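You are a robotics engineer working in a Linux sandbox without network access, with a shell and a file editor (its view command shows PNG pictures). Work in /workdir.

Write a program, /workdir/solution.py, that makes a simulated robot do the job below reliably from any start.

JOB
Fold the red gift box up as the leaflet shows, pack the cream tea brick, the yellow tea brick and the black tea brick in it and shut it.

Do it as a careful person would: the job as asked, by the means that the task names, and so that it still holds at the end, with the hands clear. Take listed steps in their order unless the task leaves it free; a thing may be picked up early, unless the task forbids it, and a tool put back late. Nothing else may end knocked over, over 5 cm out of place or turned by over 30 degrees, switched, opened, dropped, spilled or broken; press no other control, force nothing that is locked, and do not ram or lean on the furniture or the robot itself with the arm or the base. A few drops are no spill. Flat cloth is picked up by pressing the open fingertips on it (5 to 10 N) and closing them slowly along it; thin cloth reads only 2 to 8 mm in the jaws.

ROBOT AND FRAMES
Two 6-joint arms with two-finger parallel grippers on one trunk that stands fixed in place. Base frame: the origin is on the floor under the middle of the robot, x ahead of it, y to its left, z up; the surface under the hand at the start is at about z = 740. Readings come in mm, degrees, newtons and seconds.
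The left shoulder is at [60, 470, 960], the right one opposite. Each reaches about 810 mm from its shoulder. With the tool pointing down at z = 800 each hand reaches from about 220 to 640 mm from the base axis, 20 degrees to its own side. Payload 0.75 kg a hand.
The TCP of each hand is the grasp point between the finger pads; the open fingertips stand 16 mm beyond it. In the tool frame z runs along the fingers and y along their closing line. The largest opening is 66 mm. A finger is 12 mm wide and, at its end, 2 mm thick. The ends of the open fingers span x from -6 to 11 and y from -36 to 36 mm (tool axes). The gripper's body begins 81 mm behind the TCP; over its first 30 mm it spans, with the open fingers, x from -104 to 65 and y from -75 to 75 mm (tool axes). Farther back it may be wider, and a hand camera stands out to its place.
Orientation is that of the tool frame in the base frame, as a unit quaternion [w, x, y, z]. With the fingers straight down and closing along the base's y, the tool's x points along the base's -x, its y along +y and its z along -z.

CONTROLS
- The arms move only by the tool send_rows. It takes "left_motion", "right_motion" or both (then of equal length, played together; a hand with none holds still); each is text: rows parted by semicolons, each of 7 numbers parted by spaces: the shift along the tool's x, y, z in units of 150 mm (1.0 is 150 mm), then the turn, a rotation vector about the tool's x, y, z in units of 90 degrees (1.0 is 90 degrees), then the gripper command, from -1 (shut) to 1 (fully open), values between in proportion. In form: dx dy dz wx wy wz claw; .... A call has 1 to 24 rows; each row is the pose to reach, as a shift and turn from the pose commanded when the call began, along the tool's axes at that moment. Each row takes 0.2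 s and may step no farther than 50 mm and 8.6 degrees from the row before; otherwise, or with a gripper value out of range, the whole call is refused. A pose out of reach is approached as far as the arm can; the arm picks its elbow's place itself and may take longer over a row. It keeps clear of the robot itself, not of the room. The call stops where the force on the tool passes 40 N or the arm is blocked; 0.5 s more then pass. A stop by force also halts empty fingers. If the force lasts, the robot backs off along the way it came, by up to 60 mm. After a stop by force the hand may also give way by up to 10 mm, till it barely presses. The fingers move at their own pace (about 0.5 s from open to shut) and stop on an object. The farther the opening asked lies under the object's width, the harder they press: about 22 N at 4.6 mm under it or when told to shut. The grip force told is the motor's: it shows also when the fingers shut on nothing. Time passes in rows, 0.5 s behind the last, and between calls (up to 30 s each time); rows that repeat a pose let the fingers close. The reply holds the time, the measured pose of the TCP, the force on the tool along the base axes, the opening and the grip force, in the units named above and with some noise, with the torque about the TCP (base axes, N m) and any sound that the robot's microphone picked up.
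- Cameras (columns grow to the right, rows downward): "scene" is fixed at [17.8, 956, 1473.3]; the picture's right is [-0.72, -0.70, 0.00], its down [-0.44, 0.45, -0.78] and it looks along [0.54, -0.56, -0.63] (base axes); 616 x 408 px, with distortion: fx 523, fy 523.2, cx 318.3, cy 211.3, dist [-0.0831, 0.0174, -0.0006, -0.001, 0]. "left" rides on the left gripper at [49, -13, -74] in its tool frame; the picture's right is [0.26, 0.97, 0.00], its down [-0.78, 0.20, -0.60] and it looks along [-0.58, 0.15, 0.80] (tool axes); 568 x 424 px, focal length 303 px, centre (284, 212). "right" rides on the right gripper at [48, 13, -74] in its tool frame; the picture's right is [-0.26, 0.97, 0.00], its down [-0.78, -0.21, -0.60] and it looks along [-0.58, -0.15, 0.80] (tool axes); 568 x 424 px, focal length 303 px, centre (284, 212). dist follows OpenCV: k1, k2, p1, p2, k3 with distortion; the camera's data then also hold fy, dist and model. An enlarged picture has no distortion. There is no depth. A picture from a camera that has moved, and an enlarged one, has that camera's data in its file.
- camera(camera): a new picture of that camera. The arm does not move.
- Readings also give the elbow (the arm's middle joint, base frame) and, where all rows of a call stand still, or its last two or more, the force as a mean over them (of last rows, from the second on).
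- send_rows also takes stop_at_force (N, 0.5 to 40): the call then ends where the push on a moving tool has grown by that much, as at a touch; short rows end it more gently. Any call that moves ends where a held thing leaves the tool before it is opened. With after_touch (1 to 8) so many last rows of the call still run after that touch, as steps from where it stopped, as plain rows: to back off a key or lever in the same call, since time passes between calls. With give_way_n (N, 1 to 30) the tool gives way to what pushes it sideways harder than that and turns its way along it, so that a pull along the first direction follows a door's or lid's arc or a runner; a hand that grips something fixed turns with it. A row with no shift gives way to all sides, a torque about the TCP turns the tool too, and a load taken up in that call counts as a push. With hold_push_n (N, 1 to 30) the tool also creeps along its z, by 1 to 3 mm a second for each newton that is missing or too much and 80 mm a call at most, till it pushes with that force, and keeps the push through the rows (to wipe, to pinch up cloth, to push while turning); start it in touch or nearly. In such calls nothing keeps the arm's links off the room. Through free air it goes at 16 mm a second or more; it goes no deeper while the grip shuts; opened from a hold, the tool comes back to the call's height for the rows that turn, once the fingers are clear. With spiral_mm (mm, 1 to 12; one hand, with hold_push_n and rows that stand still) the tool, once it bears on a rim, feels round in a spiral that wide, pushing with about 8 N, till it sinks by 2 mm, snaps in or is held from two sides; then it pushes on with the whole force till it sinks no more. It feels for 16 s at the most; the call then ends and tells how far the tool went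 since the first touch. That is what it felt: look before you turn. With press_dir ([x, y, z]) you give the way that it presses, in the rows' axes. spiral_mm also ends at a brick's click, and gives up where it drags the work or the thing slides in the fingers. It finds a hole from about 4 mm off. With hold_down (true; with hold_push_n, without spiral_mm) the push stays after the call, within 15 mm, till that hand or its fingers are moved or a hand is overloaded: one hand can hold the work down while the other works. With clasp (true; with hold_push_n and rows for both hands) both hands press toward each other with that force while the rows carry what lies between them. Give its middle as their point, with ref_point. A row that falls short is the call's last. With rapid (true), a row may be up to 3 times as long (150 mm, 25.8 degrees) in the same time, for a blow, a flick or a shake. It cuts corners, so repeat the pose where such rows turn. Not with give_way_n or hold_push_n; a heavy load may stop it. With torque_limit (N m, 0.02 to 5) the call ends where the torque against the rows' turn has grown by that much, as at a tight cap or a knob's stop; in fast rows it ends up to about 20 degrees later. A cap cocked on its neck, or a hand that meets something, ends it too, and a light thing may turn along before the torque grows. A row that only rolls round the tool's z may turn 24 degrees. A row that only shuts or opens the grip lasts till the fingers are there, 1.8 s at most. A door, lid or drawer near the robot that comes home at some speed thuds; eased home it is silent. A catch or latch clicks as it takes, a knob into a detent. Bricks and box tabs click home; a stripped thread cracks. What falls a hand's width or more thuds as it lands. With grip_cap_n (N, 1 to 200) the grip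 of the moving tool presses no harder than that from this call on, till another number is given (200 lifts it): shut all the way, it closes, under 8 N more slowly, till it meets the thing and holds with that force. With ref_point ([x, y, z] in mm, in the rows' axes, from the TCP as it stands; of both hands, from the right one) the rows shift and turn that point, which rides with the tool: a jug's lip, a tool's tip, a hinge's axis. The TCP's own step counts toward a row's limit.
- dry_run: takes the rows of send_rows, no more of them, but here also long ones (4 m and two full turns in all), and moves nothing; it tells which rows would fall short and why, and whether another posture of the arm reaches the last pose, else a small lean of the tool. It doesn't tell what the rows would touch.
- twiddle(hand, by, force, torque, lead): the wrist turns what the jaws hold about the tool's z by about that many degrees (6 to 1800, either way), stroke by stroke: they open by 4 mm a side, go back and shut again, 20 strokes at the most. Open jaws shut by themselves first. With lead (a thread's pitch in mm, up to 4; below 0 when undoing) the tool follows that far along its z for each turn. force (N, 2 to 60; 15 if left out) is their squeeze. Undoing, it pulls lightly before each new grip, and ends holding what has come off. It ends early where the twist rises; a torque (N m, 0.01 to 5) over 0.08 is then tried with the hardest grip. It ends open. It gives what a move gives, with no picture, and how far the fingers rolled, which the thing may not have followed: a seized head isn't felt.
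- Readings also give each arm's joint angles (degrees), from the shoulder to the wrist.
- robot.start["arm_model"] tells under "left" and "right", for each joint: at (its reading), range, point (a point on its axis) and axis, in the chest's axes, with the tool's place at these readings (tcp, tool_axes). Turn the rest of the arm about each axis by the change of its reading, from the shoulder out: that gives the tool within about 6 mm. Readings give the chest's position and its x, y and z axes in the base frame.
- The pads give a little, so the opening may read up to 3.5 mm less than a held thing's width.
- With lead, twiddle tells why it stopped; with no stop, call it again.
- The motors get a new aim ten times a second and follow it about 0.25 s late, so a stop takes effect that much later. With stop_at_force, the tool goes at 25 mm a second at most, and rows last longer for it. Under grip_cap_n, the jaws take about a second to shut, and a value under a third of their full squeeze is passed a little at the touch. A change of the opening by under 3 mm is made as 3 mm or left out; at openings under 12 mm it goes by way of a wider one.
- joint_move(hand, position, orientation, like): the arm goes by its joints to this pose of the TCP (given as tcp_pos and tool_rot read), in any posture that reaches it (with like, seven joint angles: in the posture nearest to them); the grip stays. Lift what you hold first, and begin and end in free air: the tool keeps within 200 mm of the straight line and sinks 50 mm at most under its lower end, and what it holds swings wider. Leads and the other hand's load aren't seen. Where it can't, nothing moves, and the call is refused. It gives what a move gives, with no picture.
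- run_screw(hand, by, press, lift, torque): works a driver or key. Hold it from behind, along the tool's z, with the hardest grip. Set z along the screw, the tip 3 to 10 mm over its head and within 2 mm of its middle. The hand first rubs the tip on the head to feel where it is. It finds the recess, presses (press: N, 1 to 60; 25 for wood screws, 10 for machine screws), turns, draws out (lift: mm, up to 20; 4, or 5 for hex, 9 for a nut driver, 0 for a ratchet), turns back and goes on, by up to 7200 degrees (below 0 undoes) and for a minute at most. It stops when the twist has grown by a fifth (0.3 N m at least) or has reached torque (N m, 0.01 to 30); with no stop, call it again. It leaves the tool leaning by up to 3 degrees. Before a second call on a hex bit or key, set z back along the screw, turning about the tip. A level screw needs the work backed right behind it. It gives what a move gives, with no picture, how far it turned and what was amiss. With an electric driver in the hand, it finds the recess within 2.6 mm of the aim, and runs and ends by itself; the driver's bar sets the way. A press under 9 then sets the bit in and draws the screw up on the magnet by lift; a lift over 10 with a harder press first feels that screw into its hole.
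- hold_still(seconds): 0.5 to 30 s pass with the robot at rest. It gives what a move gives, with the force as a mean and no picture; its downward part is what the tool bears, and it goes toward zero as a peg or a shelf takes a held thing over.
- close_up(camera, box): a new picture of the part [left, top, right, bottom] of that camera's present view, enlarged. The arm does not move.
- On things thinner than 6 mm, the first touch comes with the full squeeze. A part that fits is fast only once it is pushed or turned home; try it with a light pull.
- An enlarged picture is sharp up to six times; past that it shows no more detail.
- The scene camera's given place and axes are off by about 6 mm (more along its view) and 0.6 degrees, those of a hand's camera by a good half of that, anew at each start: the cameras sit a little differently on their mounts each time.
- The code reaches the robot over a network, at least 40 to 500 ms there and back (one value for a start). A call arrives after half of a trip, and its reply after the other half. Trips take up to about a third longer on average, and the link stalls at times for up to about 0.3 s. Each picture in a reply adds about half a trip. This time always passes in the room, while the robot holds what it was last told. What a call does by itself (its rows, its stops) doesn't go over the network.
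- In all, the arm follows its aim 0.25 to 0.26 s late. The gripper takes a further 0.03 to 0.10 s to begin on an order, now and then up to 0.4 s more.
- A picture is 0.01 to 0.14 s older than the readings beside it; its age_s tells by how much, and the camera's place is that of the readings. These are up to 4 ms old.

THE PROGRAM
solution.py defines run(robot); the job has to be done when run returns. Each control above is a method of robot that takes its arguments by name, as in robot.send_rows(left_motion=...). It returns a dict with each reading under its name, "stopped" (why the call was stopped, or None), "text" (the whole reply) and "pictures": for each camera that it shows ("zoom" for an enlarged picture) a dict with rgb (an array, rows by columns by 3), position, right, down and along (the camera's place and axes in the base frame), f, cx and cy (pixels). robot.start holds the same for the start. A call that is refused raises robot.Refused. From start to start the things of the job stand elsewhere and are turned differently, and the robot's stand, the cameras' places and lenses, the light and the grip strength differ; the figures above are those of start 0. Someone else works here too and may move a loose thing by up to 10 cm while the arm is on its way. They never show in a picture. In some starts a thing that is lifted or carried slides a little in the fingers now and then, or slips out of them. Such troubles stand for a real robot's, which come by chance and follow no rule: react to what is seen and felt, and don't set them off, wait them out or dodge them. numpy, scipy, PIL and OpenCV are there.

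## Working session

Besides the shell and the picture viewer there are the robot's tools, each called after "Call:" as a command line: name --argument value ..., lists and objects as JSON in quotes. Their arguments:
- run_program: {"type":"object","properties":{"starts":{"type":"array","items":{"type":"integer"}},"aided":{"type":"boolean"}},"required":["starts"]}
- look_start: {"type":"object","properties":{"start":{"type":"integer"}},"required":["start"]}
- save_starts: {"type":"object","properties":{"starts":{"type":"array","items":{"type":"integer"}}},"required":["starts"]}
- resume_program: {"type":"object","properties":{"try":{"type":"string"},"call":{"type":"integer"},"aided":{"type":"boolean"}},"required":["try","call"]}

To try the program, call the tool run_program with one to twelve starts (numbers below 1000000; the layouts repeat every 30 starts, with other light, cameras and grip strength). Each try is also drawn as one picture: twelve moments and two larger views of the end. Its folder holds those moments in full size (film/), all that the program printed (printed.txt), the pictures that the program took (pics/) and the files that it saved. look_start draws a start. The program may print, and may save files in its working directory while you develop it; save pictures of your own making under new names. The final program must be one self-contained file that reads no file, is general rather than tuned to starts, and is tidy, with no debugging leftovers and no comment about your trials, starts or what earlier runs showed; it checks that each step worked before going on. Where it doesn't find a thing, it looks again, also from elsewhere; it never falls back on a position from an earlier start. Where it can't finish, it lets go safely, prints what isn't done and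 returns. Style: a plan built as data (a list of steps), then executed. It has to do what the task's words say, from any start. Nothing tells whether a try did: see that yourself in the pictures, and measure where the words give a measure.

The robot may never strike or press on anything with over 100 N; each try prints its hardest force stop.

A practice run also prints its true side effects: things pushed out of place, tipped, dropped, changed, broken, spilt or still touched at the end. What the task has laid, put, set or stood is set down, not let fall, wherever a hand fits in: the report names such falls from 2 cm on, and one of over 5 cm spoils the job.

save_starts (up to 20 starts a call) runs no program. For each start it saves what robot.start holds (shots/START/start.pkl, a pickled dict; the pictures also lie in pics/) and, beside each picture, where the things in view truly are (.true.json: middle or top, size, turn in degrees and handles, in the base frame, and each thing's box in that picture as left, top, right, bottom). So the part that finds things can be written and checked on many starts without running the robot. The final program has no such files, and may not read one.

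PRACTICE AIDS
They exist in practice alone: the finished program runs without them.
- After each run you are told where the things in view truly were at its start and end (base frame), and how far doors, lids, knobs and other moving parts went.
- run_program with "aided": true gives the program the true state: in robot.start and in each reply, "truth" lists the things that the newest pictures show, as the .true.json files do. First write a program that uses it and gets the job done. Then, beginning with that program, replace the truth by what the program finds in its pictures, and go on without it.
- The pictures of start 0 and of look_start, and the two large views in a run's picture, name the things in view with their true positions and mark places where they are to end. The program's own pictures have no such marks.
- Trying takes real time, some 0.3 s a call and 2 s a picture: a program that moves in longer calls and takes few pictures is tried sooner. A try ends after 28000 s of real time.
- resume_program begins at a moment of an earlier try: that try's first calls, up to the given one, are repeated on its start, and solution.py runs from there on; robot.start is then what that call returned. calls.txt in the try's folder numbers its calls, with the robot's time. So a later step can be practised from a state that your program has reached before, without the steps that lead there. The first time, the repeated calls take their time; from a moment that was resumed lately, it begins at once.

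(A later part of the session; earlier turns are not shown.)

Call:
run_program --starts '[2,18,21,6,11,14]' --aided true

```text
start 2: the program ran to its end; ended at 330 s after 204 calls; force stops 0; side effects: none; picture: runs/111_start2/film.png
truly, at the start (base frame, mm): red gift box middle [371.0, 260.0, 741.0], turned 7.0 degrees; tea brick middle [279.0, 16.0, 749.0], turned 105.0 degrees; red gift box inside top [371.0, 262.0, 743.0], turned 7.0 degrees; tea brick middle [266.0, -122.0, 749.0], turned -158.0 degrees; tea brick middle [423.0, -18.0, 749.0], turned 65.0 degrees; red gift box back wall middle [361.0, 344.0, 741.0], turned to -0.0 degrees (shut 90.0, open 0.0); red gift box lid middle [351.0, 422.0, 741.0], turned to -0.0 degrees (shut 90.0, open 0.0); red gift box right back ear middle [484.0, 358.0, 741.0], turned to 0.0 degrees (shut 90.0, open 0.0); red gift box right lid wing middle [464.0, 438.0, 741.0], turned to 0.0 degrees (shut 90.0, open 0.0); red gift box lid flap middle [342.0, 496.0, 741.0], turned to 0.0 degrees (shut 90.0, open 0.0); red gift box inner wall middle [387.0, 125.0, 741.0], turned to -0.0 degrees (shut 90.0, open 0.0); red gift box right side middle [494.0, 275.0, 741.0], turned to 0.0 degrees (shut 90.0, open 0.0); red gift box left back ear middle [238.0, 328.0, 741.0], turned to 0.0 degrees (shut 90.0, open 0.0); red gift box left lid wing middle [238.0, 411.0, 741.0], turned to 0.0 degrees (shut 90.0, open 0.0); red gift box wall top middle [384.0, 151.0, 741.0], turned to -0.0 degrees (shut 90.0, open 0.0); red gift box left side middle [247.0, 245.0, 741.0], turned to 0.0 degrees (shut 90.0, open 0.0)
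truly, at the end (base frame, mm): red gift box middle [357.0, -5.0, 742.0], turned -91.0 degrees; tea brick middle [405.0, -283.0, 749.0], turned -1.0 degrees; red gift box inside top [359.0, -5.0, 743.0], turned -91.0 degrees; tea brick middle [326.0, -278.0, 749.0], turned 180.0 degrees; tea brick middle [485.0, -285.0, 749.0], turned -1.0 degrees; lid core middle [305.0, -580.0, 758.0], turned -84.0 degrees; lid core middle [305.0, -660.0, 758.0], turned -88.0 degrees; red gift box right side middle [355.0, -129.0, 742.0], turned to 0.1 degrees (shut 90.0, open 0.0); red gift box right front ear middle [269.0, -128.0, 742.0], turned to 0.1 degrees (shut 90.0, open 0.0); leaflet middle [679.0, 543.0, 873.0], turned -77.0 degrees; red gift box left side middle [359.0, 119.0, 742.0], turned to 0.0 degrees (shut 90.0, open 0.0); red gift box left front ear middle [272.0, 120.0, 742.0], turned to 0.0 degrees (shut 90.0, open 0.0); red gift box right back ear middle [439.0, -130.0, 742.0], turned to 0.1 degrees (shut 90.0, open 0.0); red gift box left back ear middle [443.0, 117.0, 742.0], turned to 0.1 degrees (shut 90.0, open 0.0); red gift box right lid wing middle [521.0, -121.0, 742.0], turned to 0.0 degrees (shut 90.0, open 0.0)
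truly, parts that move: red gift box back wall turns from 90 (shut) to 0 (open) degrees: -0 at the start, -0.2 to -0 on the way, -0 at the end; red gift box lid turns from 90 (shut) to 0 (open) degrees: -0 at the start, -0 to -0 on the way, 0 at the end; red gift box right back ear turns from 90 (shut) to 0 (open) degrees: 0 at the start, 0 to 0.1 on the way, 0.1 at the end; red gift box right lid wing turns from 90 (shut) to 0 (open) degrees: 0 at the start, 0 to 0 on the way, 0 at the end; red gift box lid flap turns from 90 (shut) to 0 (open) degrees: 0 at the start, 0 to 0 on the way, 0 at the end; red gift box inner wall turns from 90 (shut) to 0 (open) degrees: -0 at the start, -0 to -0 on the way, 0 at the end; red gift box right side turns from 90 (shut) to 0 (open) degrees: 0 at the start, 0 to 0.1 on the way, 0.1 at the end; red gift box left back ear turns from 90 (shut) to 0 (open) degrees: 0 at the start, -0.1 to 0.3 on the way, 0.1 at the end

start 18: the program ran to its end; ended at 288 s after 194 calls; force stops 0; side effects: none; picture: runs/111_start18/film.png
truly, at the start (base frame, mm): red gift box middle [377.0, 296.0, 741.0], turned 20.0 degrees; tea brick middle [469.0, -107.0, 749.0], turned 18.0 degrees; red gift box inside top [377.0, 298.0, 743.0], turned 20.0 degrees; tea brick middle [377.0, -173.0, 749.0], turned -177.0 degrees; tea brick middle [291.0, -1.0, 749.0], turned -151.0 degrees; red gift box left front ear middle [291.0, 172.0, 741.0], turned to -0.0 degrees (shut 90.0, open 0.0); red gift box inner wall middle [424.0, 169.0, 741.0], turned to -0.0 degrees (shut 90.0, open 0.0); red gift box wall top middle [415.0, 193.0, 741.0], turned to -0.0 degrees (shut 90.0, open 0.0); red gift box front wall middle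 [406.0, 217.0, 741.0], turned to -0.0 degrees (shut 90.0, open 0.0); red gift box back wall middle [348.0, 375.0, 741.0], turned to -0.0 degrees (shut 90.0, open 0.0); red gift box right side middle [494.0, 339.0, 741.0], turned to 0.0 degrees (shut 90.0, open 0.0); red gift box right back ear middle [465.0, 417.0, 741.0], turned to 0.0 degrees (shut 90.0, open 0.0); red gift box right front ear middle [524.0, 258.0, 741.0], turned to -0.0 degrees (shut 90.0, open 0.0); red gift box left side middle [261.0, 253.0, 741.0], turned to 0.0 degrees (shut 90.0, open 0.0); red gift box lid middle [321.0, 449.0, 741.0], turned to -0.0 degrees (shut 90.0, open 0.0); red gift box left back ear middle [232.0, 332.0, 741.0], turned to 0.0 degrees (shut 90.0, open 0.0)
truly, at the end (base frame, mm): red gift box middle [356.0, 4.0, 742.0], turned -90.0 degrees; tea brick middle [490.0, -272.0, 749.0], turned 0.0 degrees; red gift box inside top [357.0, 4.0, 743.0], turned -90.0 degrees; tea brick middle [329.0, -271.0, 749.0], turned 180.0 degrees; tea brick middle [409.0, -273.0, 749.0], turned -180.0 degrees; lid core middle [305.0, -580.0, 758.0], turned -84.0 degrees; lid core middle [305.0, -660.0, 758.0], turned -88.0 degrees; red gift box left side middle [356.0, 128.0, 742.0], turned to -0.3 degrees (shut 90.0, open 0.0); red gift box right side middle [356.0, -120.0, 742.0], turned to 0.0 degrees (shut 90.0, open 0.0); red gift box left front ear middle [269.0, 128.0, 742.0], turned to 0.0 degrees (shut 90.0, open 0.0); red gift box right front ear middle [269.0, -120.0, 742.0], turned to 0.1 degrees (shut 90.0, open 0.0); red gift box right back ear middle [439.0, -120.0, 742.0], turned to 0.1 degrees (shut 90.0, open 0.0); red gift box left back ear middle [439.0, 128.0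, 742.0], turned to -0.1 degrees (shut 90.0, open 0.0); red gift box right lid wing middle [521.0, -109.0, 742.0], turned to 0.0 degrees (shut 90.0, open 0.0); red gift box left lid wing middle [522.0, 118.0, 742.0], turned to 0.0 degrees (shut 90.0, open 0.0)
truly, parts that move: red gift box left front ear turns from 90 (shut) to 0 (open) degrees: -0 at the start, -0 to -0 on the way, 0 at the end; red gift box inner wall turns from 90 (shut) to 0 (open) degrees: -0 at the start, -0 to -0 on the way, -0 at the end; red gift box wall top turns from 90 (shut) to 0 (open) degrees: -0 at the start, -0 to -0 on the way, 0 at the end; red gift box front wall turns from 90 (shut) to 0 (open) degrees: -0 at the start, -0 to -0 on the way, 0 at the end; red gift box back wall turns from 90 (shut) to 0 (open) degrees: -0 at the start, -0.2 to -0 on the way, -0.1 at the end; red gift box right side turns from 90 (shut) to 0 (open) degrees: 0 at the start, 0 to 0 on the way, 0 at the end; red gift box right back ear turns from 90 (shut) to 0 (open) degrees: 0 at the start, 0 to 0.1 on the way, 0.1 at the end; red gift box right front ear turns from 90 (shut) to 0 (open) degrees: -0 at the start, -0 to 0.1 on the way, 0.1 at the end

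start 21: the program ran to its end; ended at 267 s after 170 calls; force stops 0; side effects: none; picture: runs/111_start21/film.png
truly, at the start (base frame, mm): red gift box middle [374.0, 186.0, 741.0], turned -10.0 degrees; tea brick middle [493.0, -177.0, 749.0], turned -2.0 degrees; red gift box inside top [375.0, 188.0, 743.0], turned -10.0 degrees; tea brick middle [249.0, -62.0, 749.0], turned -91.0 degrees; tea brick middle [433.0, -80.0, 749.0], turned 2.0 degrees; red gift box front wall middle [359.0, 103.0, 741.0], turned to -0.0 degrees (shut 90.0, open 0.0); red gift box back wall middle [390.0, 269.0, 741.0], turned to -0.0 degrees (shut 90.0, open 0.0); red gift box wall top middle [354.0, 78.0, 741.0], turned to -0.0 degrees (shut 90.0, open 0.0); red gift box right side middle [497.0, 164.0, 741.0], turned to 0.0 degrees (shut 90.0, open 0.0); red gift box left side middle [252.0, 209.0, 741.0], turned to 0.0 degrees (shut 90.0, open 0.0); red gift box inner wall middle [350.0, 53.0, 741.0], turned to -0.0 degrees (shut 90.0, open 0.0); red gift box right front ear middle [481.0, 78.0, 741.0], turned to -0.0 degrees (shut 90.0, open 0.0); red gift box right back ear middle [511.0, 246.0, 741.0], turned to 0.0 degrees (shut 90.0, open 0.0); red gift box left front ear middle [237.0, 123.0, 741.0], turned to -0.0 degrees (shut 90.0, open 0.0); red gift box left back ear middle [268.0, 291.0, 741.0], turned to 0.0 degrees (shut 90.0, open 0.0); red gift box lid middle [404.0, 347.0, 741.0], turned to -0.0 degrees (shut 90.0, open 0.0)
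truly, at the end (base frame, mm): red gift box middle [358.0, 0.0, 742.0], turned -91.0 degrees; tea brick middle [331.0, -277.0, 749.0], turned -1.0 degrees; red gift box inside top [359.0, 0.0, 743.0], turned -91.0 degrees; tea brick middle [491.0, -281.0, 749.0], turned 179.0 degrees; tea brick middle [410.0, -278.0, 749.0], turned -1.0 degrees; lid core middle [305.0, -630.0, 758.0], turned -84.0 degrees; lid core middle [305.0, -710.0, 758.0], turned -88.0 degrees; red gift box left side middle [360.0, 124.0, 742.0], turned to -0.1 degrees (shut 90.0, open 0.0); red gift box right side middle [355.0, -124.0, 742.0], turned to 0.0 degrees (shut 90.0, open 0.0); red gift box left front ear middle [274.0, 126.0, 742.0], turned to 0.1 degrees (shut 90.0, open 0.0); red gift box right front ear middle [268.0, -122.0, 742.0], turned to 0.1 degrees (shut 90.0, open 0.0); red gift box right back ear middle [438.0, -126.0, 742.0], turned to 0.1 degrees (shut 90.0, open 0.0); red gift box left back ear middle [444.0, 122.0, 742.0], turned to 0.4 degrees (shut 90.0, open 0.0); leaflet middle [716.0, 475.0, 873.0], turned -83.0 degrees; red gift box right lid wing middle [521.0, -117.0, 742.0], turned to 0.0 degrees (shut 90.0, open 0.0)
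truly, parts that move: red gift box front wall turns from 90 (shut) to 0 (open) degrees: -0 at the start, -0 to -0 on the way, -0 at the end; red gift box back wall turns from 90 (shut) to 0 (open) degrees: -0 at the start, -0.2 to -0 on the way, -0 at the end; red gift box wall top turns from 90 (shut) to 0 (open) degrees: -0 at the start, -0 to -0 on the way, 0 at the end; red gift box right side turns from 90 (shut) to 0 (open) degrees: 0 at the start, 0 to 0 on the way, 0 at the end; red gift box left side turns from 90 (shut) to 0 (open) degrees: 0 at the start, -1.6 to 0 on the way, -0.1 at the end; red gift box inner wall turns from 90 (shut) to 0 (open) degrees: -0 at the start, -0 to -0 on the way, 0 at the end; red gift box right front ear turns from 90 (shut) to 0 (open) degrees: -0 at the start, -0 to 0.1 on the way, 0.1 at the end; red gift box right back ear turns from 90 (shut) to 0 (open) degrees: 0 at the start, 0 to 0.1 on the way, 0.1 at the end

start 6: the program ran to its end; ended at 298 s after 202 calls; force stops 0; side effects: none; picture: runs/111_start6/film.png
truly, at the start (base frame, mm): red gift box middle [385.0, 167.0, 741.0], turned -95.0 degrees; tea brick middle [596.0, -43.0, 749.0], turned -177.0 degrees; red gift box inside top [387.0, 167.0, 743.0], turned -95.0 degrees; tea brick middle [402.0, -241.0, 749.0], turned -75.0 degrees; tea brick middle [617.0, -207.0, 749.0], turned -83.0 degrees; red gift box front wall middle [301.0, 174.0, 741.0], turned to -0.0 degrees (shut 90.0, open 0.0); red gift box wall top middle [276.0, 177.0, 741.0], turned to -0.0 degrees (shut 90.0, open 0.0); red gift box inner wall middle [250.0, 179.0, 741.0], turned to -0.0 degrees (shut 90.0, open 0.0); red gift box right front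 ear middle [287.0, 51.0, 741.0], turned to -0.0 degrees (shut 90.0, open 0.0); red gift box right side middle [374.0, 43.0, 741.0], turned to 0.0 degrees (shut 90.0, open 0.0); red gift box back wall middle [469.0, 159.0, 741.0], turned to -0.0 degrees (shut 90.0, open 0.0); red gift box left front ear middle [310.0, 298.0, 741.0], turned to -0.0 degrees (shut 90.0, open 0.0); red gift box left side middle [397.0, 290.0, 741.0], turned to 0.0 degrees (shut 90.0, open 0.0); red gift box right back ear middle [457.0, 36.0, 741.0], turned to 0.0 degrees (shut 90.0, open 0.0); red gift box left back ear middle [480.0, 282.0, 741.0], turned to 0.0 degrees (shut 90.0, open 0.0); red gift box lid middle [548.0, 152.0, 741.0], turned to -0.0 degrees (shut 90.0, open 0.0)
truly, at the end (base frame, mm): red gift box middle [365.0, -1.0, 742.0], turned -90.0 degrees; tea brick middle [417.0, -276.0, 749.0], turned 180.0 degrees; red gift box inside top [367.0, -1.0, 743.0], turned -90.0 degrees; tea brick middle [336.0, -275.0, 749.0], turned 1.0 degrees; tea brick middle [496.0, -277.0, 749.0], turned -180.0 degrees; lid core middle [405.0, -630.0, 758.0], turned -84.0 degrees; lid core middle [405.0, -710.0, 758.0], turned -88.0 degrees; red gift box right side middle [365.0, -125.0, 742.0], turned to 0.0 degrees (shut 90.0, open 0.0); red gift box left side middle [366.0, 123.0, 742.0], turned to -0.4 degrees (shut 90.0, open 0.0); red gift box right front ear middle [278.0, -125.0, 742.0], turned to 0.1 degrees (shut 90.0, open 0.0); red gift box left front ear middle [279.0, 123.0, 742.0], turned to 0.1 degrees (shut 90.0, open 0.0); red gift box right back ear middle [449.0, -125.0, 742.0], turned to 0.0 degrees (shut 90.0, open 0.0); red gift box left back ear middle [449.0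, 123.0, 742.0], turned to 0.2 degrees (shut 90.0, open 0.0); red gift box right lid wing middle [531.0, -115.0, 742.0], turned to 0.0 degrees (shut 90.0, open 0.0)
truly, parts that move: red gift box front wall turns from 90 (shut) to 0 (open) degrees: -0 at the start, -0 to -0 on the way, -0 at the end; red gift box wall top turns from 90 (shut) to 0 (open) degrees: -0 at the start, -0 to -0 on the way, -0 at the end; red gift box inner wall turns from 90 (shut) to 0 (open) degrees: -0 at the start, -0 to -0 on the way, -0 at the end; red gift box right front ear turns from 90 (shut) to 0 (open) degrees: -0 at the start, -0 to 0.1 on the way, 0.1 at the end; red gift box right side turns from 90 (shut) to 0 (open) degrees: 0 at the start, 0 to 0 on the way, 0 at the end; red gift box back wall turns from 90 (shut) to 0 (open) degrees: -0 at the start, -0.2 to -0 on the way, -0.1 at the end; red gift box left front ear turns from 90 (shut) to 0 (open) degrees: -0 at the start, -0 to 0.1 on the way, 0.1 at the end; red gift box left side turns from 90 (shut) to 0 (open) degrees: 0 at the start, -0.5 to 0 on the way, -0.4 at the end

start 11: the program ran to its end; ended at 305 s after 207 calls; force stops 0; side effects: none; picture: runs/111_start11/film.png
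truly, at the start (base frame, mm): red gift box middle [417.0, 331.0, 741.0], turned 42.0 degrees; tea brick middle [552.0, -136.0, 749.0], turned -27.0 degrees; red gift box inside top [416.0, 333.0, 743.0], turned 42.0 degrees; tea brick middle [336.0, -166.0, 749.0], turned -5.0 degrees; tea brick middle [421.0, 11.0, 749.0], turned -129.0 degrees; red gift box front wall middle [474.0, 269.0, 741.0], turned to -0.0 degrees (shut 90.0, open 0.0); red gift box wall top middle [491.0, 250.0, 741.0], turned to -0.0 degrees (shut 90.0, open 0.0); red gift box inner wall middle [508.0, 231.0, 741.0], turned to -0.0 degrees (shut 90.0, open 0.0); red gift box back wall middle [361.0, 394.0, 741.0], turned to -0.0 degrees (shut 90.0, open 0.0); red gift box left side middle [325.0, 248.0, 741.0], turned to 0.0 degrees (shut 90.0, open 0.0); red gift box left front ear middle [384.0, 184.0, 741.0], turned to -0.0 degrees (shut 90.0, open 0.0); red gift box right side middle [509.0, 415.0, 741.0], turned to 0.0 degrees (shut 90.0, open 0.0); red gift box right front ear middle [568.0, 350.0, 741.0], turned to -0.0 degrees (shut 90.0, open 0.0); red gift box left back ear middle [269.0, 310.0, 741.0], turned to 0.0 degrees (shut 90.0, open 0.0); red gift box right back ear middle [453.0, 476.0, 741.0], turned to 0.0 degrees (shut 90.0, open 0.0); red gift box lid middle [308.0, 452.0, 741.0], turned to -0.0 degrees (shut 90.0, open 0.0)
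truly, at the end (base frame, mm): red gift box middle [366.0, 3.0, 742.0], turned -89.0 degrees; tea brick middle [503.0, -275.0, 749.0], turned 1.0 degrees; red gift box inside top [368.0, 3.0, 743.0], turned -89.0 degrees; tea brick middle [343.0, -272.0, 749.0], turned 1.0 degrees; tea brick middle [422.0, -269.0, 749.0], turned -180.0 degrees; lid core middle [355.0, -580.0, 758.0], turned -84.0 degrees; lid core middle [355.0, -660.0, 758.0], turned -88.0 degrees; red gift box right side middle [368.0, -121.0, 742.0], turned to -0.3 degrees (shut 90.0, open 0.0); red gift box left side middle [365.0, 127.0, 742.0], turned to -0.3 degrees (shut 90.0, open 0.0); red gift box right front ear middle [281.0, -122.0, 742.0], turned to 0.1 degrees (shut 90.0, open 0.0); red gift box left front ear middle [278.0, 126.0, 742.0], turned to 0.1 degrees (shut 90.0, open 0.0); red gift box right back ear middle [451.0, -120.0, 742.0], turned to -0.0 degrees (shut 90.0, open 0.0); red gift box left back ear middle [448.0, 128.0, 742.0], turned to 0.3 degrees (shut 90.0, open 0.0); red gift box right lid wing middle [534.0, -108.0, 742.0], turned to 0.0 degrees (shut 90.0, open 0.0); red gift box left lid wing middle [531.0, 119.0, 742.0], turned to 0.0 degrees (shut 90.0, open 0.0)
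truly, parts that move: red gift box front wall turns from 90 (shut) to 0 (open) degrees: -0 at the start, -0 to -0 on the way, 0 at the end; red gift box wall top turns from 90 (shut) to 0 (open) degrees: -0 at the start, -0 to -0 on the way, 0 at the end; red gift box inner wall turns from 90 (shut) to 0 (open) degrees: -0 at the start, -0 to -0 on the way, 0 at the end; red gift box back wall turns from 90 (shut) to 0 (open) degrees: -0 at the start, -0.3 to -0 on the way, -0.2 at the end; red gift box left side turns from 90 (shut) to 0 (open) degrees: 0 at the start, -1.4 to 0 on the way, -0.3 at the end; red gift box left front ear turns from 90 (shut) to 0 (open) degrees: -0 at the start, -0 to 0.1 on the way, 0.1 at the end; red gift box right side turns from 90 (shut) to 0 (open) degrees: 0 at the start, -2.4 to 0 on the way, -0.3 at the end; red gift box right front ear turns from 90 (shut) to 0 (open) degrees: -0 at the start, -0 to 0.1 on the way, 0.1 at the end

start 14: the program ran to its end; ended at 268 s after 185 calls; force stops 0; side effects: none; picture: runs/111_start14/film.png
truly, at the start (base frame, mm): red gift box middle [372.0, 212.0, 741.0], turned -50.0 degrees; tea brick middle [383.0, -64.0, 749.0], turned 30.0 degrees; red gift box inside top [373.0, 213.0, 743.0], turned -50.0 degrees; tea brick middle [396.0, -184.0, 749.0], turned -58.0 degrees; tea brick middle [596.0, -49.0, 749.0], turned 42.0 degrees; red gift box front wall middle [307.0, 158.0, 741.0], turned to -0.0 degrees (shut 90.0, open 0.0); red gift box wall top middle [287.0, 142.0, 741.0], turned to -0.0 degrees (shut 90.0, open 0.0); red gift box inner wall middle [268.0, 126.0, 741.0], turned to -0.0 degrees (shut 90.0, open 0.0); red gift box right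 front ear middle [384.0, 61.0, 741.0], turned to -0.0 degrees (shut 90.0, open 0.0); red gift box right side middle [451.0, 116.0, 741.0], turned to 0.0 degrees (shut 90.0, open 0.0); red gift box left front ear middle [226.0, 252.0, 741.0], turned to -0.0 degrees (shut 90.0, open 0.0); red gift box back wall middle [437.0, 266.0, 741.0], turned to -0.0 degrees (shut 90.0, open 0.0); red gift box left side middle [293.0, 308.0, 741.0], turned to 0.0 degrees (shut 90.0, open 0.0); red gift box right back ear middle [515.0, 170.0, 741.0], turned to 0.0 degrees (shut 90.0, open 0.0); red gift box left back ear middle [357.0, 361.0, 741.0], turned to 0.0 degrees (shut 90.0, open 0.0); red gift box lid middle [498.0, 316.0, 741.0], turned to -0.0 degrees (shut 90.0, open 0.0)
truly, at the end (base frame, mm): red gift box middle [360.0, 1.0, 742.0], turned -90.0 degrees; tea brick middle [488.0, -276.0, 749.0], turned 0.0 degrees; red gift box inside top [362.0, 1.0, 743.0], turned -90.0 degrees; tea brick middle [332.0, -277.0, 749.0], turned 0.0 degrees; tea brick middle [412.0, -275.0, 749.0], turned 0.0 degrees; lid core middle [355.0, -630.0, 758.0], turned -84.0 degrees; lid core middle [355.0, -710.0, 758.0], turned -88.0 degrees; red gift box right side middle [360.0, -123.0, 742.0], turned to 0.0 degrees (shut 90.0, open 0.0); red gift box left side middle [360.0, 125.0, 742.0], turned to -0.4 degrees (shut 90.0, open 0.0); red gift box right front ear middle [273.0, -123.0, 742.0], turned to 0.1 degrees (shut 90.0, open 0.0); red gift box left front ear middle [273.0, 125.0, 742.0], turned to 0.1 degrees (shut 90.0, open 0.0); red gift box right back ear middle [443.0, -123.0, 742.0], turned to 0.0 degrees (shut 90.0, open 0.0); red gift box left back ear middle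 [444.0, 124.0, 742.0], turned to 0.0 degrees (shut 90.0, open 0.0); red gift box right lid wing middle [526.0, -113.0, 742.0], turned to 0.0 degrees (shut 90.0, open 0.0)
truly, parts that move: red gift box front wall turns from 90 (shut) to 0 (open) degrees: -0 at the start, -0 to -0 on the way, -0 at the end; red gift box wall top turns from 90 (shut) to 0 (open) degrees: -0 at the start, -0 to -0 on the way, -0 at the end; red gift box inner wall turns from 90 (shut) to 0 (open) degrees: -0 at the start, -0 to -0 on the way, 0 at the end; red gift box right front ear turns from 90 (shut) to 0 (open) degrees: -0 at the start, -0 to 0.1 on the way, 0.1 at the end; red gift box right side turns from 90 (shut) to 0 (open) degrees: 0 at the start, 0 to 0 on the way, 0 at the end; red gift box left front ear turns from 90 (shut) to 0 (open) degrees: -0 at the start, -0 to 0.1 on the way, 0.1 at the end; red gift box back wall turns from 90 (shut) to 0 (open) degrees: -0 at the start, -0.3 to -0 on the way, -0.1 at the end; red gift box left side turns from 90 (shut) to 0 (open) degrees: 0 at the start, -2.4 to 0 on the way, -0.4 at the end
```

```bash
cd /workdir && ls && ls src snap && cat mk.sh && wc -l src/*.py && cat lg.sh
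```

```text
an1.py
an2.py
an3.py
an4.py
an5.py
an6.py
an_g.py
build.sh
dev.py
dv.py
ed.py
lg.sh
mk.sh
old
ov.py
pics
rep.py
runs
shots
sn.py
snap
solution.py
src
start0
t.sh
tmp
tr.sh
snap:
080
083
084
087
088
105

src:
a_geom.py
b_box.py
c_view.py
d_fit.py
e_arm.py
f_belief.py
g_rig.py
h_look.py
i_moves.py
j_folds.py
k_plan.py
n_dbg.py
#!/bin/bash
# mk.sh 'args of debug()'
cd /workdir; cat src/[a-n]_*.py > solution.py; printf '\ndef run(robot):\n    debug(robot,%s)\n' "$1" >> solution.py; python3 -c "import ast;ast.parse(open('solution.py').read())"
   112 src/a_geom.py
    90 src/b_box.py
    64 src/c_view.py
   216 src/d_fit.py
    94 src/e_arm.py
   211 src/f_belief.py
   223 src/g_rig.py
   274 src/h_look.py
   323 src/i_moves.py
   545 src/j_folds.py
   127 src/k_plan.py
   134 src/n_dbg.py
  2413 total
#!/bin/bash
# lg.sh run [from step]: short logs of all starts of a run
for d in /workdir/runs/$1_start*; do echo "== ${d##*_start}"; awk -v f=${2:-0} '/^[0-9]+ /{if($1>=f||/FAILED/)print;next}{print}' $d/log.txt | grep -v "left the tool" | sed -E 's/ box \[[^]]*\] -?[0-9]+ err \[[^]]*\] -?[0-9.]+//; s/ the / /g; s/\/[0-9]+s\]/]/' | cut -c1-150; done
```

```bash
cd /workdir && ./lg.sh 111 2>&1 | head -150
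```

```text
== 11
0 find blank [39 57s] 
1 lay first brick aside [57 78s] 
   [59] allows<can_travel<carrying_plan ['right hand would fall short: row 11, 12, 13, 14, 15 (row 11: joint 6 at its end (1 is at shoulder); short by
2 lay second brick aside [72 96s] 
3 lay third brick aside [110 152s] 
4 calibrate arms at work place [207 304s] 
== 14
0 find blank [37 56s] 
1 lay first brick aside [67 96s] 
2 lay second brick aside [82 118s] 
   [85] allows<can_travel<draw_near ['right hand would fall short: row 10 (row 10: joint 2 at its end (1 is at shoulder); short by 17.0 mm and 306.0 d
3 lay third brick aside [121 171s] 
4 calibrate arms at work place [185 268s] 
== 18
0 find blank [38 56s] 
1 lay first brick aside [56 78s] 
2 lay second brick aside [71 100s] 
   [73] allows<can_travel<carrying_plan ['right hand would fall short: row 10, 11, 12, 13, 14 (row 10: joint 6 at its end (1 is at shoulder); short by
3 lay third brick aside [86 119s] 
4 calibrate arms at work place [194 288s] 
== 2
0 find blank [38 60s] 
1 lay first brick aside [68 104s] 
2 lay second brick aside [83 127s] 
3 lay third brick aside [97 149s] 
4 calibrate arms at work place [204 330s] 
== 21
0 find blank [39 61s] 
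1 lay first brick aside [57 86s] 
2 lay second brick aside [71 106s] 
3 lay third brick aside [85 127s] 
4 calibrate arms at work place [170 267s] 
== 6
0 find blank [37 56s] 
1 lay first brick aside [63 90s] 
2 lay second brick aside [102 146s] 
3 lay third brick aside [137 196s] 
4 calibrate arms at work place [202 298s] 
```

```bash
cd /workdir && mkdir -p snap/112 && cp src/*.py snap/112/ && cat src/[a-k]_*.py > solution.py && wc -l solution.py && awk 'length>128' solution.py | head; python3 -m pyflakes solution.py 2>&1 | head; sed -n 1,500p solution.py
```

```text
2279 solution.py
python3.13: No module named pyflakes
"""Folds the red gift box, packs the three tea bricks and shuts the lid.

The arms are soft and read some degrees off, so both are first calibrated on the flat blank, and a hand looks at
the box again just before it touches it. PLAN, at the end of the file, lists the steps; each is checked in pictures.
"""
import re
from collections import namedtuple
from copy import copy
from functools import partial
from itertools import product

import cv2
import numpy as np
from scipy import linalg
from scipy.spatial.transform import Rotation

U, V, UP = np.eye(3)


class Trouble(Exception):
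    """Something that keeps a step from going on."""


class Shortfall(Trouble):
    """The robot did not take a hand all the way that was asked."""


# ---------------------------------------------------------------- rigid poses

def unit(v):
    v = np.asarray(v, float)
    return v / np.linalg.norm(v)


def rot(axis, degrees):
    return cv2.Rodrigues(unit(axis) * np.radians(degrees))[0]


def spin(axis, degrees):
    """A turn about the x (0), y (1) or z (2) axis."""
    c, s = np.cos(np.radians(degrees)), np.sin(np.radians(degrees))
    i, j = (axis + 1) % 3, (axis + 2) % 3
    R = np.eye(3)
    R[i, i], R[i, j], R[j, i], R[j, j] = c, -s, s, c
    return R


def pose(R=None, p=(0, 0, 0)):
    T = np.eye(4)
    if R is not None:
        T[:3, :3] = R
    T[:3, 3] = p
    return T


def shift(by):
    return pose(None, by)


def inv(T):
    return pose(T[:3, :3].T, -T[:3, :3].T @ T[:3, 3])


def apply(T, points):
    return np.asarray(points, float) @ T[:3, :3].T + T[:3, 3]


def about(point, axis, degrees):
    """The motion that turns about the line through point along axis."""
    R, point = rot(axis, degrees), np.asarray(point, float)
    return pose(R, point - R @ point)


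def twist(x):
    """A small motion from a shift (mm) and a rotation vector (degrees)."""
    return pose(cv2.Rodrigues(np.radians(x[3:6]))[0], x[:3])


def untwist(T):
    return np.r_[T[:3, 3], np.degrees(Rotation.from_matrix(T[:3, :3]).as_rotvec())]


def blend(A, B, s):
    turn = Rotation.from_matrix(A[:3, :3].T @ B[:3, :3]).as_rotvec()
    return pose(A[:3, :3] @ Rotation.from_rotvec(s * turn).as_matrix(), (1 - s) * A[:3, 3] + s * B[:3, 3])


def axes(z, y):
    """Tool axes with the fingers along z that close, as nearly as may be, along y."""
    z = unit(z)
    x = unit(np.cross(y, z))
    return np.column_stack([x, np.cross(z, x), z])


def flat(x, y, yaw, z=0.0):
    return pose(rot(UP, yaw), (x, y, z))


def heading(degrees):
    return rot(UP, degrees) @ U


def bearing(v):
    return float(np.degrees(np.arctan2(v[1], v[0])))


def yaw_of(T):
    return bearing(T[:3, 0])


def wrap(degrees):
    return (degrees + 180.0) % 360.0 - 180.0


# ---------------------------------------------------------------- the box
# Box frame: origin on the table under the floor's middle, U to the right side, V to the lid.

CARD = 3.0
MID = CARD / 2


class Panel:
    """A flat piece of the blank; it turns upward about its crease, which is its outline's last edge."""

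    def __init__(self, parent, outline, creases=()):
        self.parent = parent
        self.outline = np.array(outline, float)
        a, b = self.outline[-1], self.outline[0]
        self.pivot = np.r_[(a + b) / 2, MID]
        along = unit(np.r_[b - a, 0])
        out = np.cross(UP, along)
        self.out = out * np.sign(out[:2] @ (self.outline.mean(0) - a))
        self.axis = np.cross(self.out, UP)
        self.length = float(((self.outline - a) @ self.out[:2]).max())
        self.creases = set(creases) | {len(outline) - 1}

    def edges(self):
        """Each edge's start, its run, its outward normal and whether it is a crease."""
        ring = np.c_[self.outline, np.zeros(len(self.outline))]
        runs = np.roll(ring, -1, 0) - ring
        sense = np.sign(np.cross(ring, runs)[:, 2].sum())
        return [(a, run, sense * unit(np.cross(run, UP)), k in self.creases) for k, (a, run) in enumerate(zip(ring, runs))]


def both_halves(half):
    return half + [(-x, y) for x, y in reversed(half)]


def make_panels():
    panels = {
        "floor": Panel(None, both_halves([(101.5, -61.5), (101.5, 61.5)]), (0, 1, 2)),
        "front": Panel("floor", both_halves([(102.2, -61.5), (102.2, -106.5)]), (1,)),
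        "top": Panel("front", both_halves([(98.6, -106.5), (98.5, -113.3)]), (1,)),
        "inner": Panel("top", both_halves([(98.5, -113.3), (95.7, -156.8), (73, -156.8), (71.3, -159.8),
                                           (40.2, -159.8), (38.5, -156.8)])),
        "back": Panel("floor", both_halves([(101, 61.5), (101, 106.5)]), (1,)),
        "lid": Panel("back", both_halves([(97.3, 106.5), (97.3, 219.5)]), (0, 1, 2)),
        "flap": Panel("lid", both_halves([(91.6, 219.5), (80.5, 255.7)])),
    }
    for name, s in (("right", 1), ("left", -1)):
        def mirrored(points):
            return [(s * x, y) for x, y in points]
        panels[name + " side"] = Panel(
            "floor", mirrored([(101.5, -58.2), (146, -58.2), (146, 58.2), (101.5, 58.2)]), (0, 2))
        panels[name + " front ear"] = Panel(
            name + " side", mirrored([(104.6, -58.2), (104.6, -117.1), (134.4, -117.1), (144.2, -97.2), (144.2, -58.2)]))
        panels[name + " back ear"] = Panel(
            name + " side", mirrored([(104.6, 58.2), (104.6, 110), (134.4, 110), (144.2, 90.2), (144.2, 58.2)]))
        panels[name + " wing"] = Panel(
            "lid", mirrored([(97.3, 112.6), (102.7, 112.8), (112.4, 119), (121.8, 131), (133.6, 152.3),
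                             (133.6, 197.5), (97.3, 212.8)]))
    return panels


PANELS = make_panels()
FOLDS = [name for name in PANELS if name != "floor"]
MIDDLE = np.array([0.0, 48.0, 0.0])             # of the whole blank


def panel_poses(angles):
    """For each panel, the motion from its place in the flat blank to its place at these fold angles."""
    poses = {}
    for name, panel in PANELS.items():
        poses[name] = np.eye(4) if panel.parent is None else \
            poses[panel.parent] @ about(panel.pivot, panel.axis, angles.get(name, 0.0))
    return poses


def outlines(angles):
    """The corners of each panel at these fold angles."""
    poses = panel_poses(angles)
    return [apply(poses[name], np.c_[panel.outline, np.full(len(panel.outline), MID)]) for name, panel in PANELS.items()]


def bent(angles, fold):
    """Whether a panel has left the table."""
    return abs(angles[fold]) > 2 or angles.get(PANELS[fold].parent, 0) > 15


def springs_back_to(angle):
    """Where a crease comes to rest after it was bent this far."""
    return max(0.575 * (angle - 14), 0.0)


# ---------------------------------------------------------------- pictures

RED = 0.3                                       # the least redness of the box's faces


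class View:
    """One picture with its lens; `read` is the camera's pose as the robot gives it."""

    def __init__(self, name, picture):
        self.name = name
        self.rgb = np.asarray(picture["rgb"])[..., :3]
        given = np.column_stack([picture["right"], picture["down"], picture["along"]])
        left, _, right = np.linalg.svd(given)
        self.read = pose(left @ right, picture["position"])
        self.f = np.array([picture["f"], picture.get("fy", picture["f"])], float)
        self.centre = np.array([picture["cx"], picture["cy"]], float) - 0.5
        self.dist = picture.get("dist")
        self.height, self.width = self.rgb.shape[:2]
        self.hidden = np.zeros((self.height, self.width), bool)
        self.smooth = cv2.GaussianBlur(self.rgb.astype(np.float32), (0, 0), 0.8)
        self.redness = (self.smooth[..., 0] - self.smooth[..., 1:].max(2)) / (self.smooth[..., 0] + 8)

    def project(self, points):
        """Pixels of points that are given in the camera's frame."""
        xy = points[..., :2] / np.maximum(points[..., 2:], 1.0)
        if self.dist is not None:
            k1, k2, p1, p2, k3 = self.dist
            x, y = xy[..., 0], xy[..., 1]
            r2 = np.minimum(x * x + y * y, 1.5)
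            gain = 1 + r2 * (k1 + r2 * (k2 + r2 * k3))
            xy = np.stack([x * gain + 2 * p1 * x * y + p2 * (r2 + 2 * x * x),
                           y * gain + p1 * (r2 + 2 * y * y) + 2 * p2 * x * y], -1)
        return xy * self.f + self.centre

    def shows(self, pixels, margin=2):
        x, y = pixels[..., 0], pixels[..., 1]
        inside = (x >= margin) & (x < self.width - 1 - margin) & (y >= margin) & (y < self.height - 1 - margin)
        return inside & ~self.hidden[np.clip(y, 0, self.height - 1).astype(int), np.clip(x, 0, self.width - 1).astype(int)]

    @staticmethod
    def sample(image, pixels):
        return cv2.remap(image, np.float32(pixels), None, cv2.INTER_LINEAR, borderMode=cv2.BORDER_REPLICATE)

    def chart(self, camera, plane, radius, cell):
        """The pixels of a square grid round the origin of a plane, and which of them are in sight."""
        steps = np.arange(-radius, radius + cell / 2, cell)
        grid = np.stack(np.meshgrid(steps, steps, [0.0]), -1)[:, :, 0]
        seen = apply(inv(camera) @ plane, grid)
        pixels = self.project(seen)
        return pixels, self.shows(pixels) & (seen[..., 2] > 30)

    def hide(self, camera, hulls, margin=5):
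        """Marks what these convex bodies cover."""
        mask = np.zeros(self.hidden.shape, np.uint8)
        for hull in hulls:
            seen = apply(inv(camera), hull)
            near, far = seen[seen[:, 2] < 8], seen[seen[:, 2] >= 8]
            cuts = [a + (b - a) * (8 - a[2]) / (b[2] - a[2]) for a in near for b in far]
            if len(far):
                pixels = np.clip(self.project(np.vstack([far] + cuts)), -20000, 20000)
                cv2.fillConvexPoly(mask, cv2.convexHull(np.int32(pixels)), 1)
        self.hidden |= cv2.dilate(mask, np.ones((2 * margin + 1,) * 2, np.uint8)) > 0


# ---------------------------------------------------------------- the box in pictures

def make_rim(spacing=4.0):
    """Points along the edges of both faces of each panel: place, direction, panel, and whether on a crease."""
    rows = []
    for index, panel in enumerate(PANELS.values()):
        for start, run, _, crease in panel.edges():
            count = int(np.linalg.norm(run) / spacing)
            rows += [(start + run * (k + 0.5) / count + z * UP, unit(run), index, crease)
                     for k in range(count) for z in (0, CARD)]
    return [np.array(column) for column in zip(*rows)]


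def make_solids(most=9):
    """The planes that bound each panel, and which of them look red; cut edges do not."""
    solids, red = [], []
    for panel in PANELS.values():
        walls = [(np.r_[normal, -normal @ start], crease) for start, _, normal, crease in panel.edges()
                 if ((panel.outline - start[:2]) @ normal[:2]).max() < 0.01]
        walls += [((0, 0, -1, 0), True)] + [((0, 0, 1, -CARD), True)] * (most - len(walls) - 1)
        solids.append([plane for plane, _ in walls])
        red.append([is_red for _, is_red in walls])
    return np.array(solids, float), np.array(red)


RIM, RIM_ALONG, RIM_OWNER, RIM_CREASE = make_rim()
# The slits beside the ears, which are too dark to see from afar.
RIM_SLIT = ~RIM_CREASE & (np.abs(np.abs(RIM[:, 0]) - 103) < 3) & (np.abs(RIM_ALONG[:, 1]) > 0.99)
SOLIDS, SOLID_RED = make_solids()
Match = namedtuple("Match", "index normal target found broad offset")


def place_points(poses, points, owners):
    stack = np.array(list(poses.values()))[owners]
    return np.einsum("nij,nj->ni", stack[:, :3, :3], points) + stack[:, :3, 3]


def cast(poses, eye, rays):
    """For rays from the eye: after how many of their lengths they meet the box, which panel, and whether it is red."""
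    depth, owner, red = np.full(len(rays), np.inf), np.full(len(rays), -1), np.zeros(len(rays), bool)
    for index, (planes, T) in enumerate(zip(SOLIDS, poses.values())):
        planes = planes @ inv(T)
        rate = planes[:, :3] @ rays.T + 1e-12
        reach = -(planes @ np.r_[eye, 1])[:, None] / rate
        entries = np.where(rate < 0, reach, -np.inf)
        enter = entries.max(0)
        hit = (enter > 0) & (enter < np.minimum(np.where(rate > 0, reach, np.inf).min(0), depth))
        depth[hit], owner[hit], red[hit] = enter[hit], index, SOLID_RED[index][entries[:, hit].argmax(0)]
    return depth, owner, red


def red_borders(view, camera, angles):
    """The rim points at which a camera (in the box frame) should see red end.

    For each: its index, its pixel, the way out of the red and whether there is a broad strip on both sides of it.
    """
    poses, eye, back = panel_poses(angles), camera[:3, 3], inv(camera)
    placed = place_points(poses, RIM, RIM_OWNER)
    seen = apply(back, placed)
    index = np.flatnonzero((seen[:, 2] > 30) & view.shows(view.project(seen)))
    placed, seen, owner = placed[index], seen[index], RIM_OWNER[index]
    turns, sight = np.array(list(poses.values()))[owner, :3, :3], placed - eye
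    along = np.einsum("nij,nj->ni", turns, RIM_ALONG[index])
    across = np.cross(along, sight)
    across *= 0.8 * seen[:, 2:] / view.f[0] / (np.linalg.norm(across, axis=1, keepdims=True) + 1e-9)
    depth, hit, red = (a.reshape(4, -1) for a in cast(poses, eye, np.vstack([sight + k * across for k in (1, -1, 4.5, -4.5)])))
    broad, depth, hit, red = (red[:2] == red[2:]).all(0), depth[:2], hit[:2], red[:2]
    far_face = np.sum(turns[:, :, 2] * sight, 1) * (RIM[index, 2] - MID) > 0
    keep = (red[0] != red[1]) & (hit == owner).any(0) & (depth.min(0) > 0.97)
    keep &= ~(far_face & ~RIM_CREASE[index] & (red & (hit == owner)).any(0))
    pixels = view.project(seen)
    normal = (view.project(apply(back, placed + along)) - pixels)[:, ::-1] * [1, -1]
    outward = view.project(apply(back, placed + across * np.where(red[1], 1, -1)[:, None])) - pixels
    normal *= np.sign(np.sum(normal * outward, 1, keepdims=True)) / (np.linalg.norm(normal, axis=1, keepdims=True) + 1e-9)
    return index[keep], pixels[keep], normal[keep], broad[keep]


def match_rim(view, camera, angles, reach):
    """Finds the red's end within reach (pixels) of where it should be."""
    index, pixels, normal, broad = red_borders(view, camera, angles)
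    if len(index) == 0:
        return Match(index, normal, pixels, broad, broad, np.zeros(0))
    steps = np.arange(-reach - 1.5, reach + 1.51, 0.5)
    line = pixels[:, None] + steps[:, None] * normal[:, None]
    redness, colour = view.sample(view.redness, line), view.sample(view.smooth, line)
    fall = (redness[:, :-6] - redness[:, 6:]) * (redness[:, :-6] > RED) * view.shows(line[:, 3:-3])
    slope = np.linalg.norm(colour[:, 2:-4] - colour[:, 4:-2], axis=2)
    steps, rows = steps[3:-3], np.arange(len(index))
    peak = (slope >= np.roll(slope, 1, 1)) & (slope > np.roll(slope, -1, 1)) & (fall > 0.1)
    peak[:, [0, -1]] = False
    best = np.argmax(peak * fall * np.exp(-0.5 * (steps / reach) ** 2), 1)
    low, mid, high = (slope[rows, best + k] for k in (-1, 0, 1))
    offset = steps[best] + 0.25 * (low - high) / np.minimum(low - 2 * mid + high, -1e-6)
    return Match(index, normal, pixels + offset[:, None] * normal, peak[rows, best], broad, offset)


def search_box(view, camera, angles, near, radius, cell=5):
    """The two poses round a point of the table at which the box's outline covers the red of a picture best."""
    pixels, shown = view.chart(camera, shift(near), radius + 300, cell)
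    votes = np.float32(np.where(view.sample(view.redness, pixels) > RED, 1, -1) * shown)
    eye, rings, found = camera[:3, 3] - near, outlines(angles), []
    for yaw in range(0, 360, 5):
        shape = np.zeros((600 // cell + 1,) * 2, np.uint8)
        for ring in rings:
            ring = apply(flat(0, 0, yaw), ring)
            shadow = eye + (ring - eye) * eye[2] / np.maximum(eye[2] - ring[:, 2:], 30)
            cv2.fillPoly(shape, [np.int32((shadow[:, :2] + 300) / cell * 16)], 1, shift=4)
        _, score, _, corner = cv2.minMaxLoc(cv2.matchTemplate(votes, np.float32(shape), cv2.TM_CCORR))
        found.append((score, *(near[:2] + np.multiply(corner, cell) - radius), yaw))
    first = max(found)
    second = max(other for other in found if abs(wrap(other[3] - first[3])) > 40)
    return [flat(*best[1:], near[2]) for best in (first, second)]


# ---------------------------------------------------------------- the bricks in pictures

BRICK = np.array([44.0, 76.0, 18.0])
PRINT_FIT = 0.65
PRINT_STROKES = [(2.5, -10, -21, 10, -21), (2.5, -4.3, -23.5, -4.3, -18.5), (2.5, 4.3, -23.5, 4.3, -18.5),
                 (2.5, 0, -18.5, -10, -12), (2.5, 0, -18.5, 10, -12), (2.3, -7, -10.3, 7, -10.3), (2.5, 0, -14, 0, -3),
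                 (2.3, -4.5, -7.3, -8.5, -3.8), (2.3, 4.5, -7.3, 8.5, -3.8)]


def make_print(fine=8, radius=44):
    """The ink on a brick's top (a frame, the sign for tea, two lines of words) and the top's area; `fine` pixels to the mm."""
    ink = np.zeros((2 * radius * fine + 1,) * 2, np.float32)

    def pixel(x, y):
        return round((x + radius) * fine), round((y + radius) * fine)

    cv2.rectangle(ink, pixel(-18.5, -34.5), pixel(18.5, 34.5), 1.0, fine)
    for width, *ends in PRINT_STROKES:
        cv2.line(ink, pixel(*ends[:2]), pixel(*ends[2:]), 1.0, round(width * fine))
    cv2.rectangle(ink, pixel(-12, 7.5), pixel(12, 14), 0.42, -1)
    cv2.rectangle(ink, pixel(-8.3, 18), pixel(8.3, 24.5), 0.38, -1)
    face = cv2.rectangle(np.zeros_like(ink), pixel(-21, -37), pixel(21, 37), 1.0, -1)
    ink = cv2.GaussianBlur(ink, (0, 0), fine)
    return (ink - ink[face > 0].mean()) * face, face


PRINT, PRINT_AREA = make_print()
FACE = np.stack(np.meshgrid(np.arange(-20.0, 21), np.arange(-36.0, 37), [0.0]), -1)[:, :, 0]
FACE_INK = View.sample(PRINT, 8 * (FACE[..., :2] + 44))


def turned(pattern, yaw):
    """A pattern of the print, turned and brought to 1 pixel to the mm."""
    turn = spin(2, -yaw)[:2, :2] * 8
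    return cv2.warpAffine(pattern, np.c_[turn, 8 * 44 - turn @ [44, 44]], (89, 89),
                          flags=cv2.INTER_LINEAR | cv2.WARP_INVERSE_MAP)


def print_fit(ink, shown, place):
    """How closely the ink on a brick's top at this place (x, y, yaw) follows the print; 1 is best."""
    pixels = apply(flat(*place), FACE)[..., :2]
    seen = View.sample(shown, pixels) > 0.99
    if seen.mean() < 0.4:
        return 0.0
    found, wanted = (values[seen] - values[seen].mean() for values in (View.sample(ink, pixels), FACE_INK))
    return float(found @ wanted / (np.linalg.norm(found) * np.linalg.norm(wanted) + 1e-9) * seen.mean() ** 0.3)


def is_yellow(colour, shown, place):
    """Dark ink on yellow paper hardly shows in blue light, whatever the glare and the exposure."""
    pixels = apply(flat(*place), FACE)[..., :2]
    seen = View.sample(shown, pixels) > 0.99
    _, green, blue = (FACE_INK[seen].mean() - FACE_INK[seen]) @ View.sample(colour, pixels)[seen]
    return bool(blue < 0.58 * green)


def likely_places(ink, count=5):
    """The places (x, y, yaw) of a map of ink that are most like the print."""
    fits, yaws = -np.inf, 0
    for half in range(0, 180, 5):
        area = turned(PRINT_AREA, half)
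        total, squares = (cv2.matchTemplate(values, area, cv2.TM_CCORR) for values in (ink, ink * ink))
        spread = np.sqrt(np.maximum(squares - total ** 2 / area.sum(), 0) + 3)
        for yaw in (half, half + 180):
            fit = cv2.matchTemplate(ink, turned(PRINT, yaw), cv2.TM_CCORR) / spread
            fits, yaws = np.maximum(fit, fits), np.where(fit > fits, yaw, yaws)
    for _ in range(count):
        x, y = cv2.minMaxLoc(fits)[3]
        cv2.circle(fits, (x, y), 25, -1e9, -1)
        yield np.array([x + 44, y + 44, yaws[y, x]])


def ink_maps(light):
    """Maps of dark strokes and of light ones, which blur into broad patches; each with the bricks that are printed so."""
    def strokes(image, width):
        disc = cv2.getStructuringElement(cv2.MORPH_ELLIPSE, (width, width))
        return cv2.GaussianBlur(np.sqrt(cv2.morphologyEx(image, cv2.MORPH_TOPHAT, disc) + 0.02), (0, 0), 0.9)

    fine = cv2.GaussianBlur(light, (0, 0), 0.7) - cv2.GaussianBlur(light, (0, 0), 3)
    return (strokes(-light, 9), ("cream", "yellow")), (strokes(light, 21) + 0.15 * np.tanh(10 * fine), ("black", "black"))


def spot_bricks(view, camera, plane, radius):
    """The pose of each colour's brick, for those that lie on a plane within a radius of its origin."""
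    pixels, shown = view.chart(camera, plane @ shift(BRICK[2] * UP), radius + 44, 1.0)
    colour, shown = view.sample(view.smooth, pixels), np.float32(shown)
    light, hits, found = cv2.GaussianBlur(np.log(colour[..., 1] + 12), (0, 0), 0.6), [], {}
    steps = np.vstack([np.zeros(3), np.diag([0.5, 0.5, 1]), -np.diag([0.5, 0.5, 1])])
    for ink, names in ink_maps(light):
        for place in likely_places((ink - cv2.blur(ink, (41, 41))) * shown):
            for _ in range(8):
                place = max(place + steps, key=partial(print_fit, ink, shown))
            fit = print_fit(ink, shown, place)
            if fit > PRINT_FIT:
                hits.append((fit, names[is_yellow(colour, shown, place)], *(place - [radius + 44, radius + 44, 0])))
    for _, name, *place in sorted(hits, reverse=True):
        T = plane @ flat(*place)
        if all(np.linalg.norm((T - better)[:2, 3]) > 40 for better in found.values()):
            found.setdefault(name, T)
    return found


# ---------------------------------------------------------------- the arms

HANDS = ("left", "right")
OTHER = {"left": "right", "right": "left"}
SIGN = {"left": -1, "right": 1}                 # along the box's U
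FULL_OPENING = 66.0
JOINTS = [0, 1, 3, 4, 5, 6]
UPPER_ARM, FOREARM, HAND = np.array([59.55, 0, 300.0]), 300.0, 199.7
TOOL_AT_ZERO = np.array([[0.0, 0, 1], [0, 1, 0], [-1, 0, 0]])
TIP = np.array([3.2, 0.0, 16.0])                # the middle between the fingertips, in the tool frame


def from_reading(position, quaternion):
    w, x, y, z = quaternion
    return pose(Rotation.from_quat([x, y, z, w]).as_matrix(), position)
```

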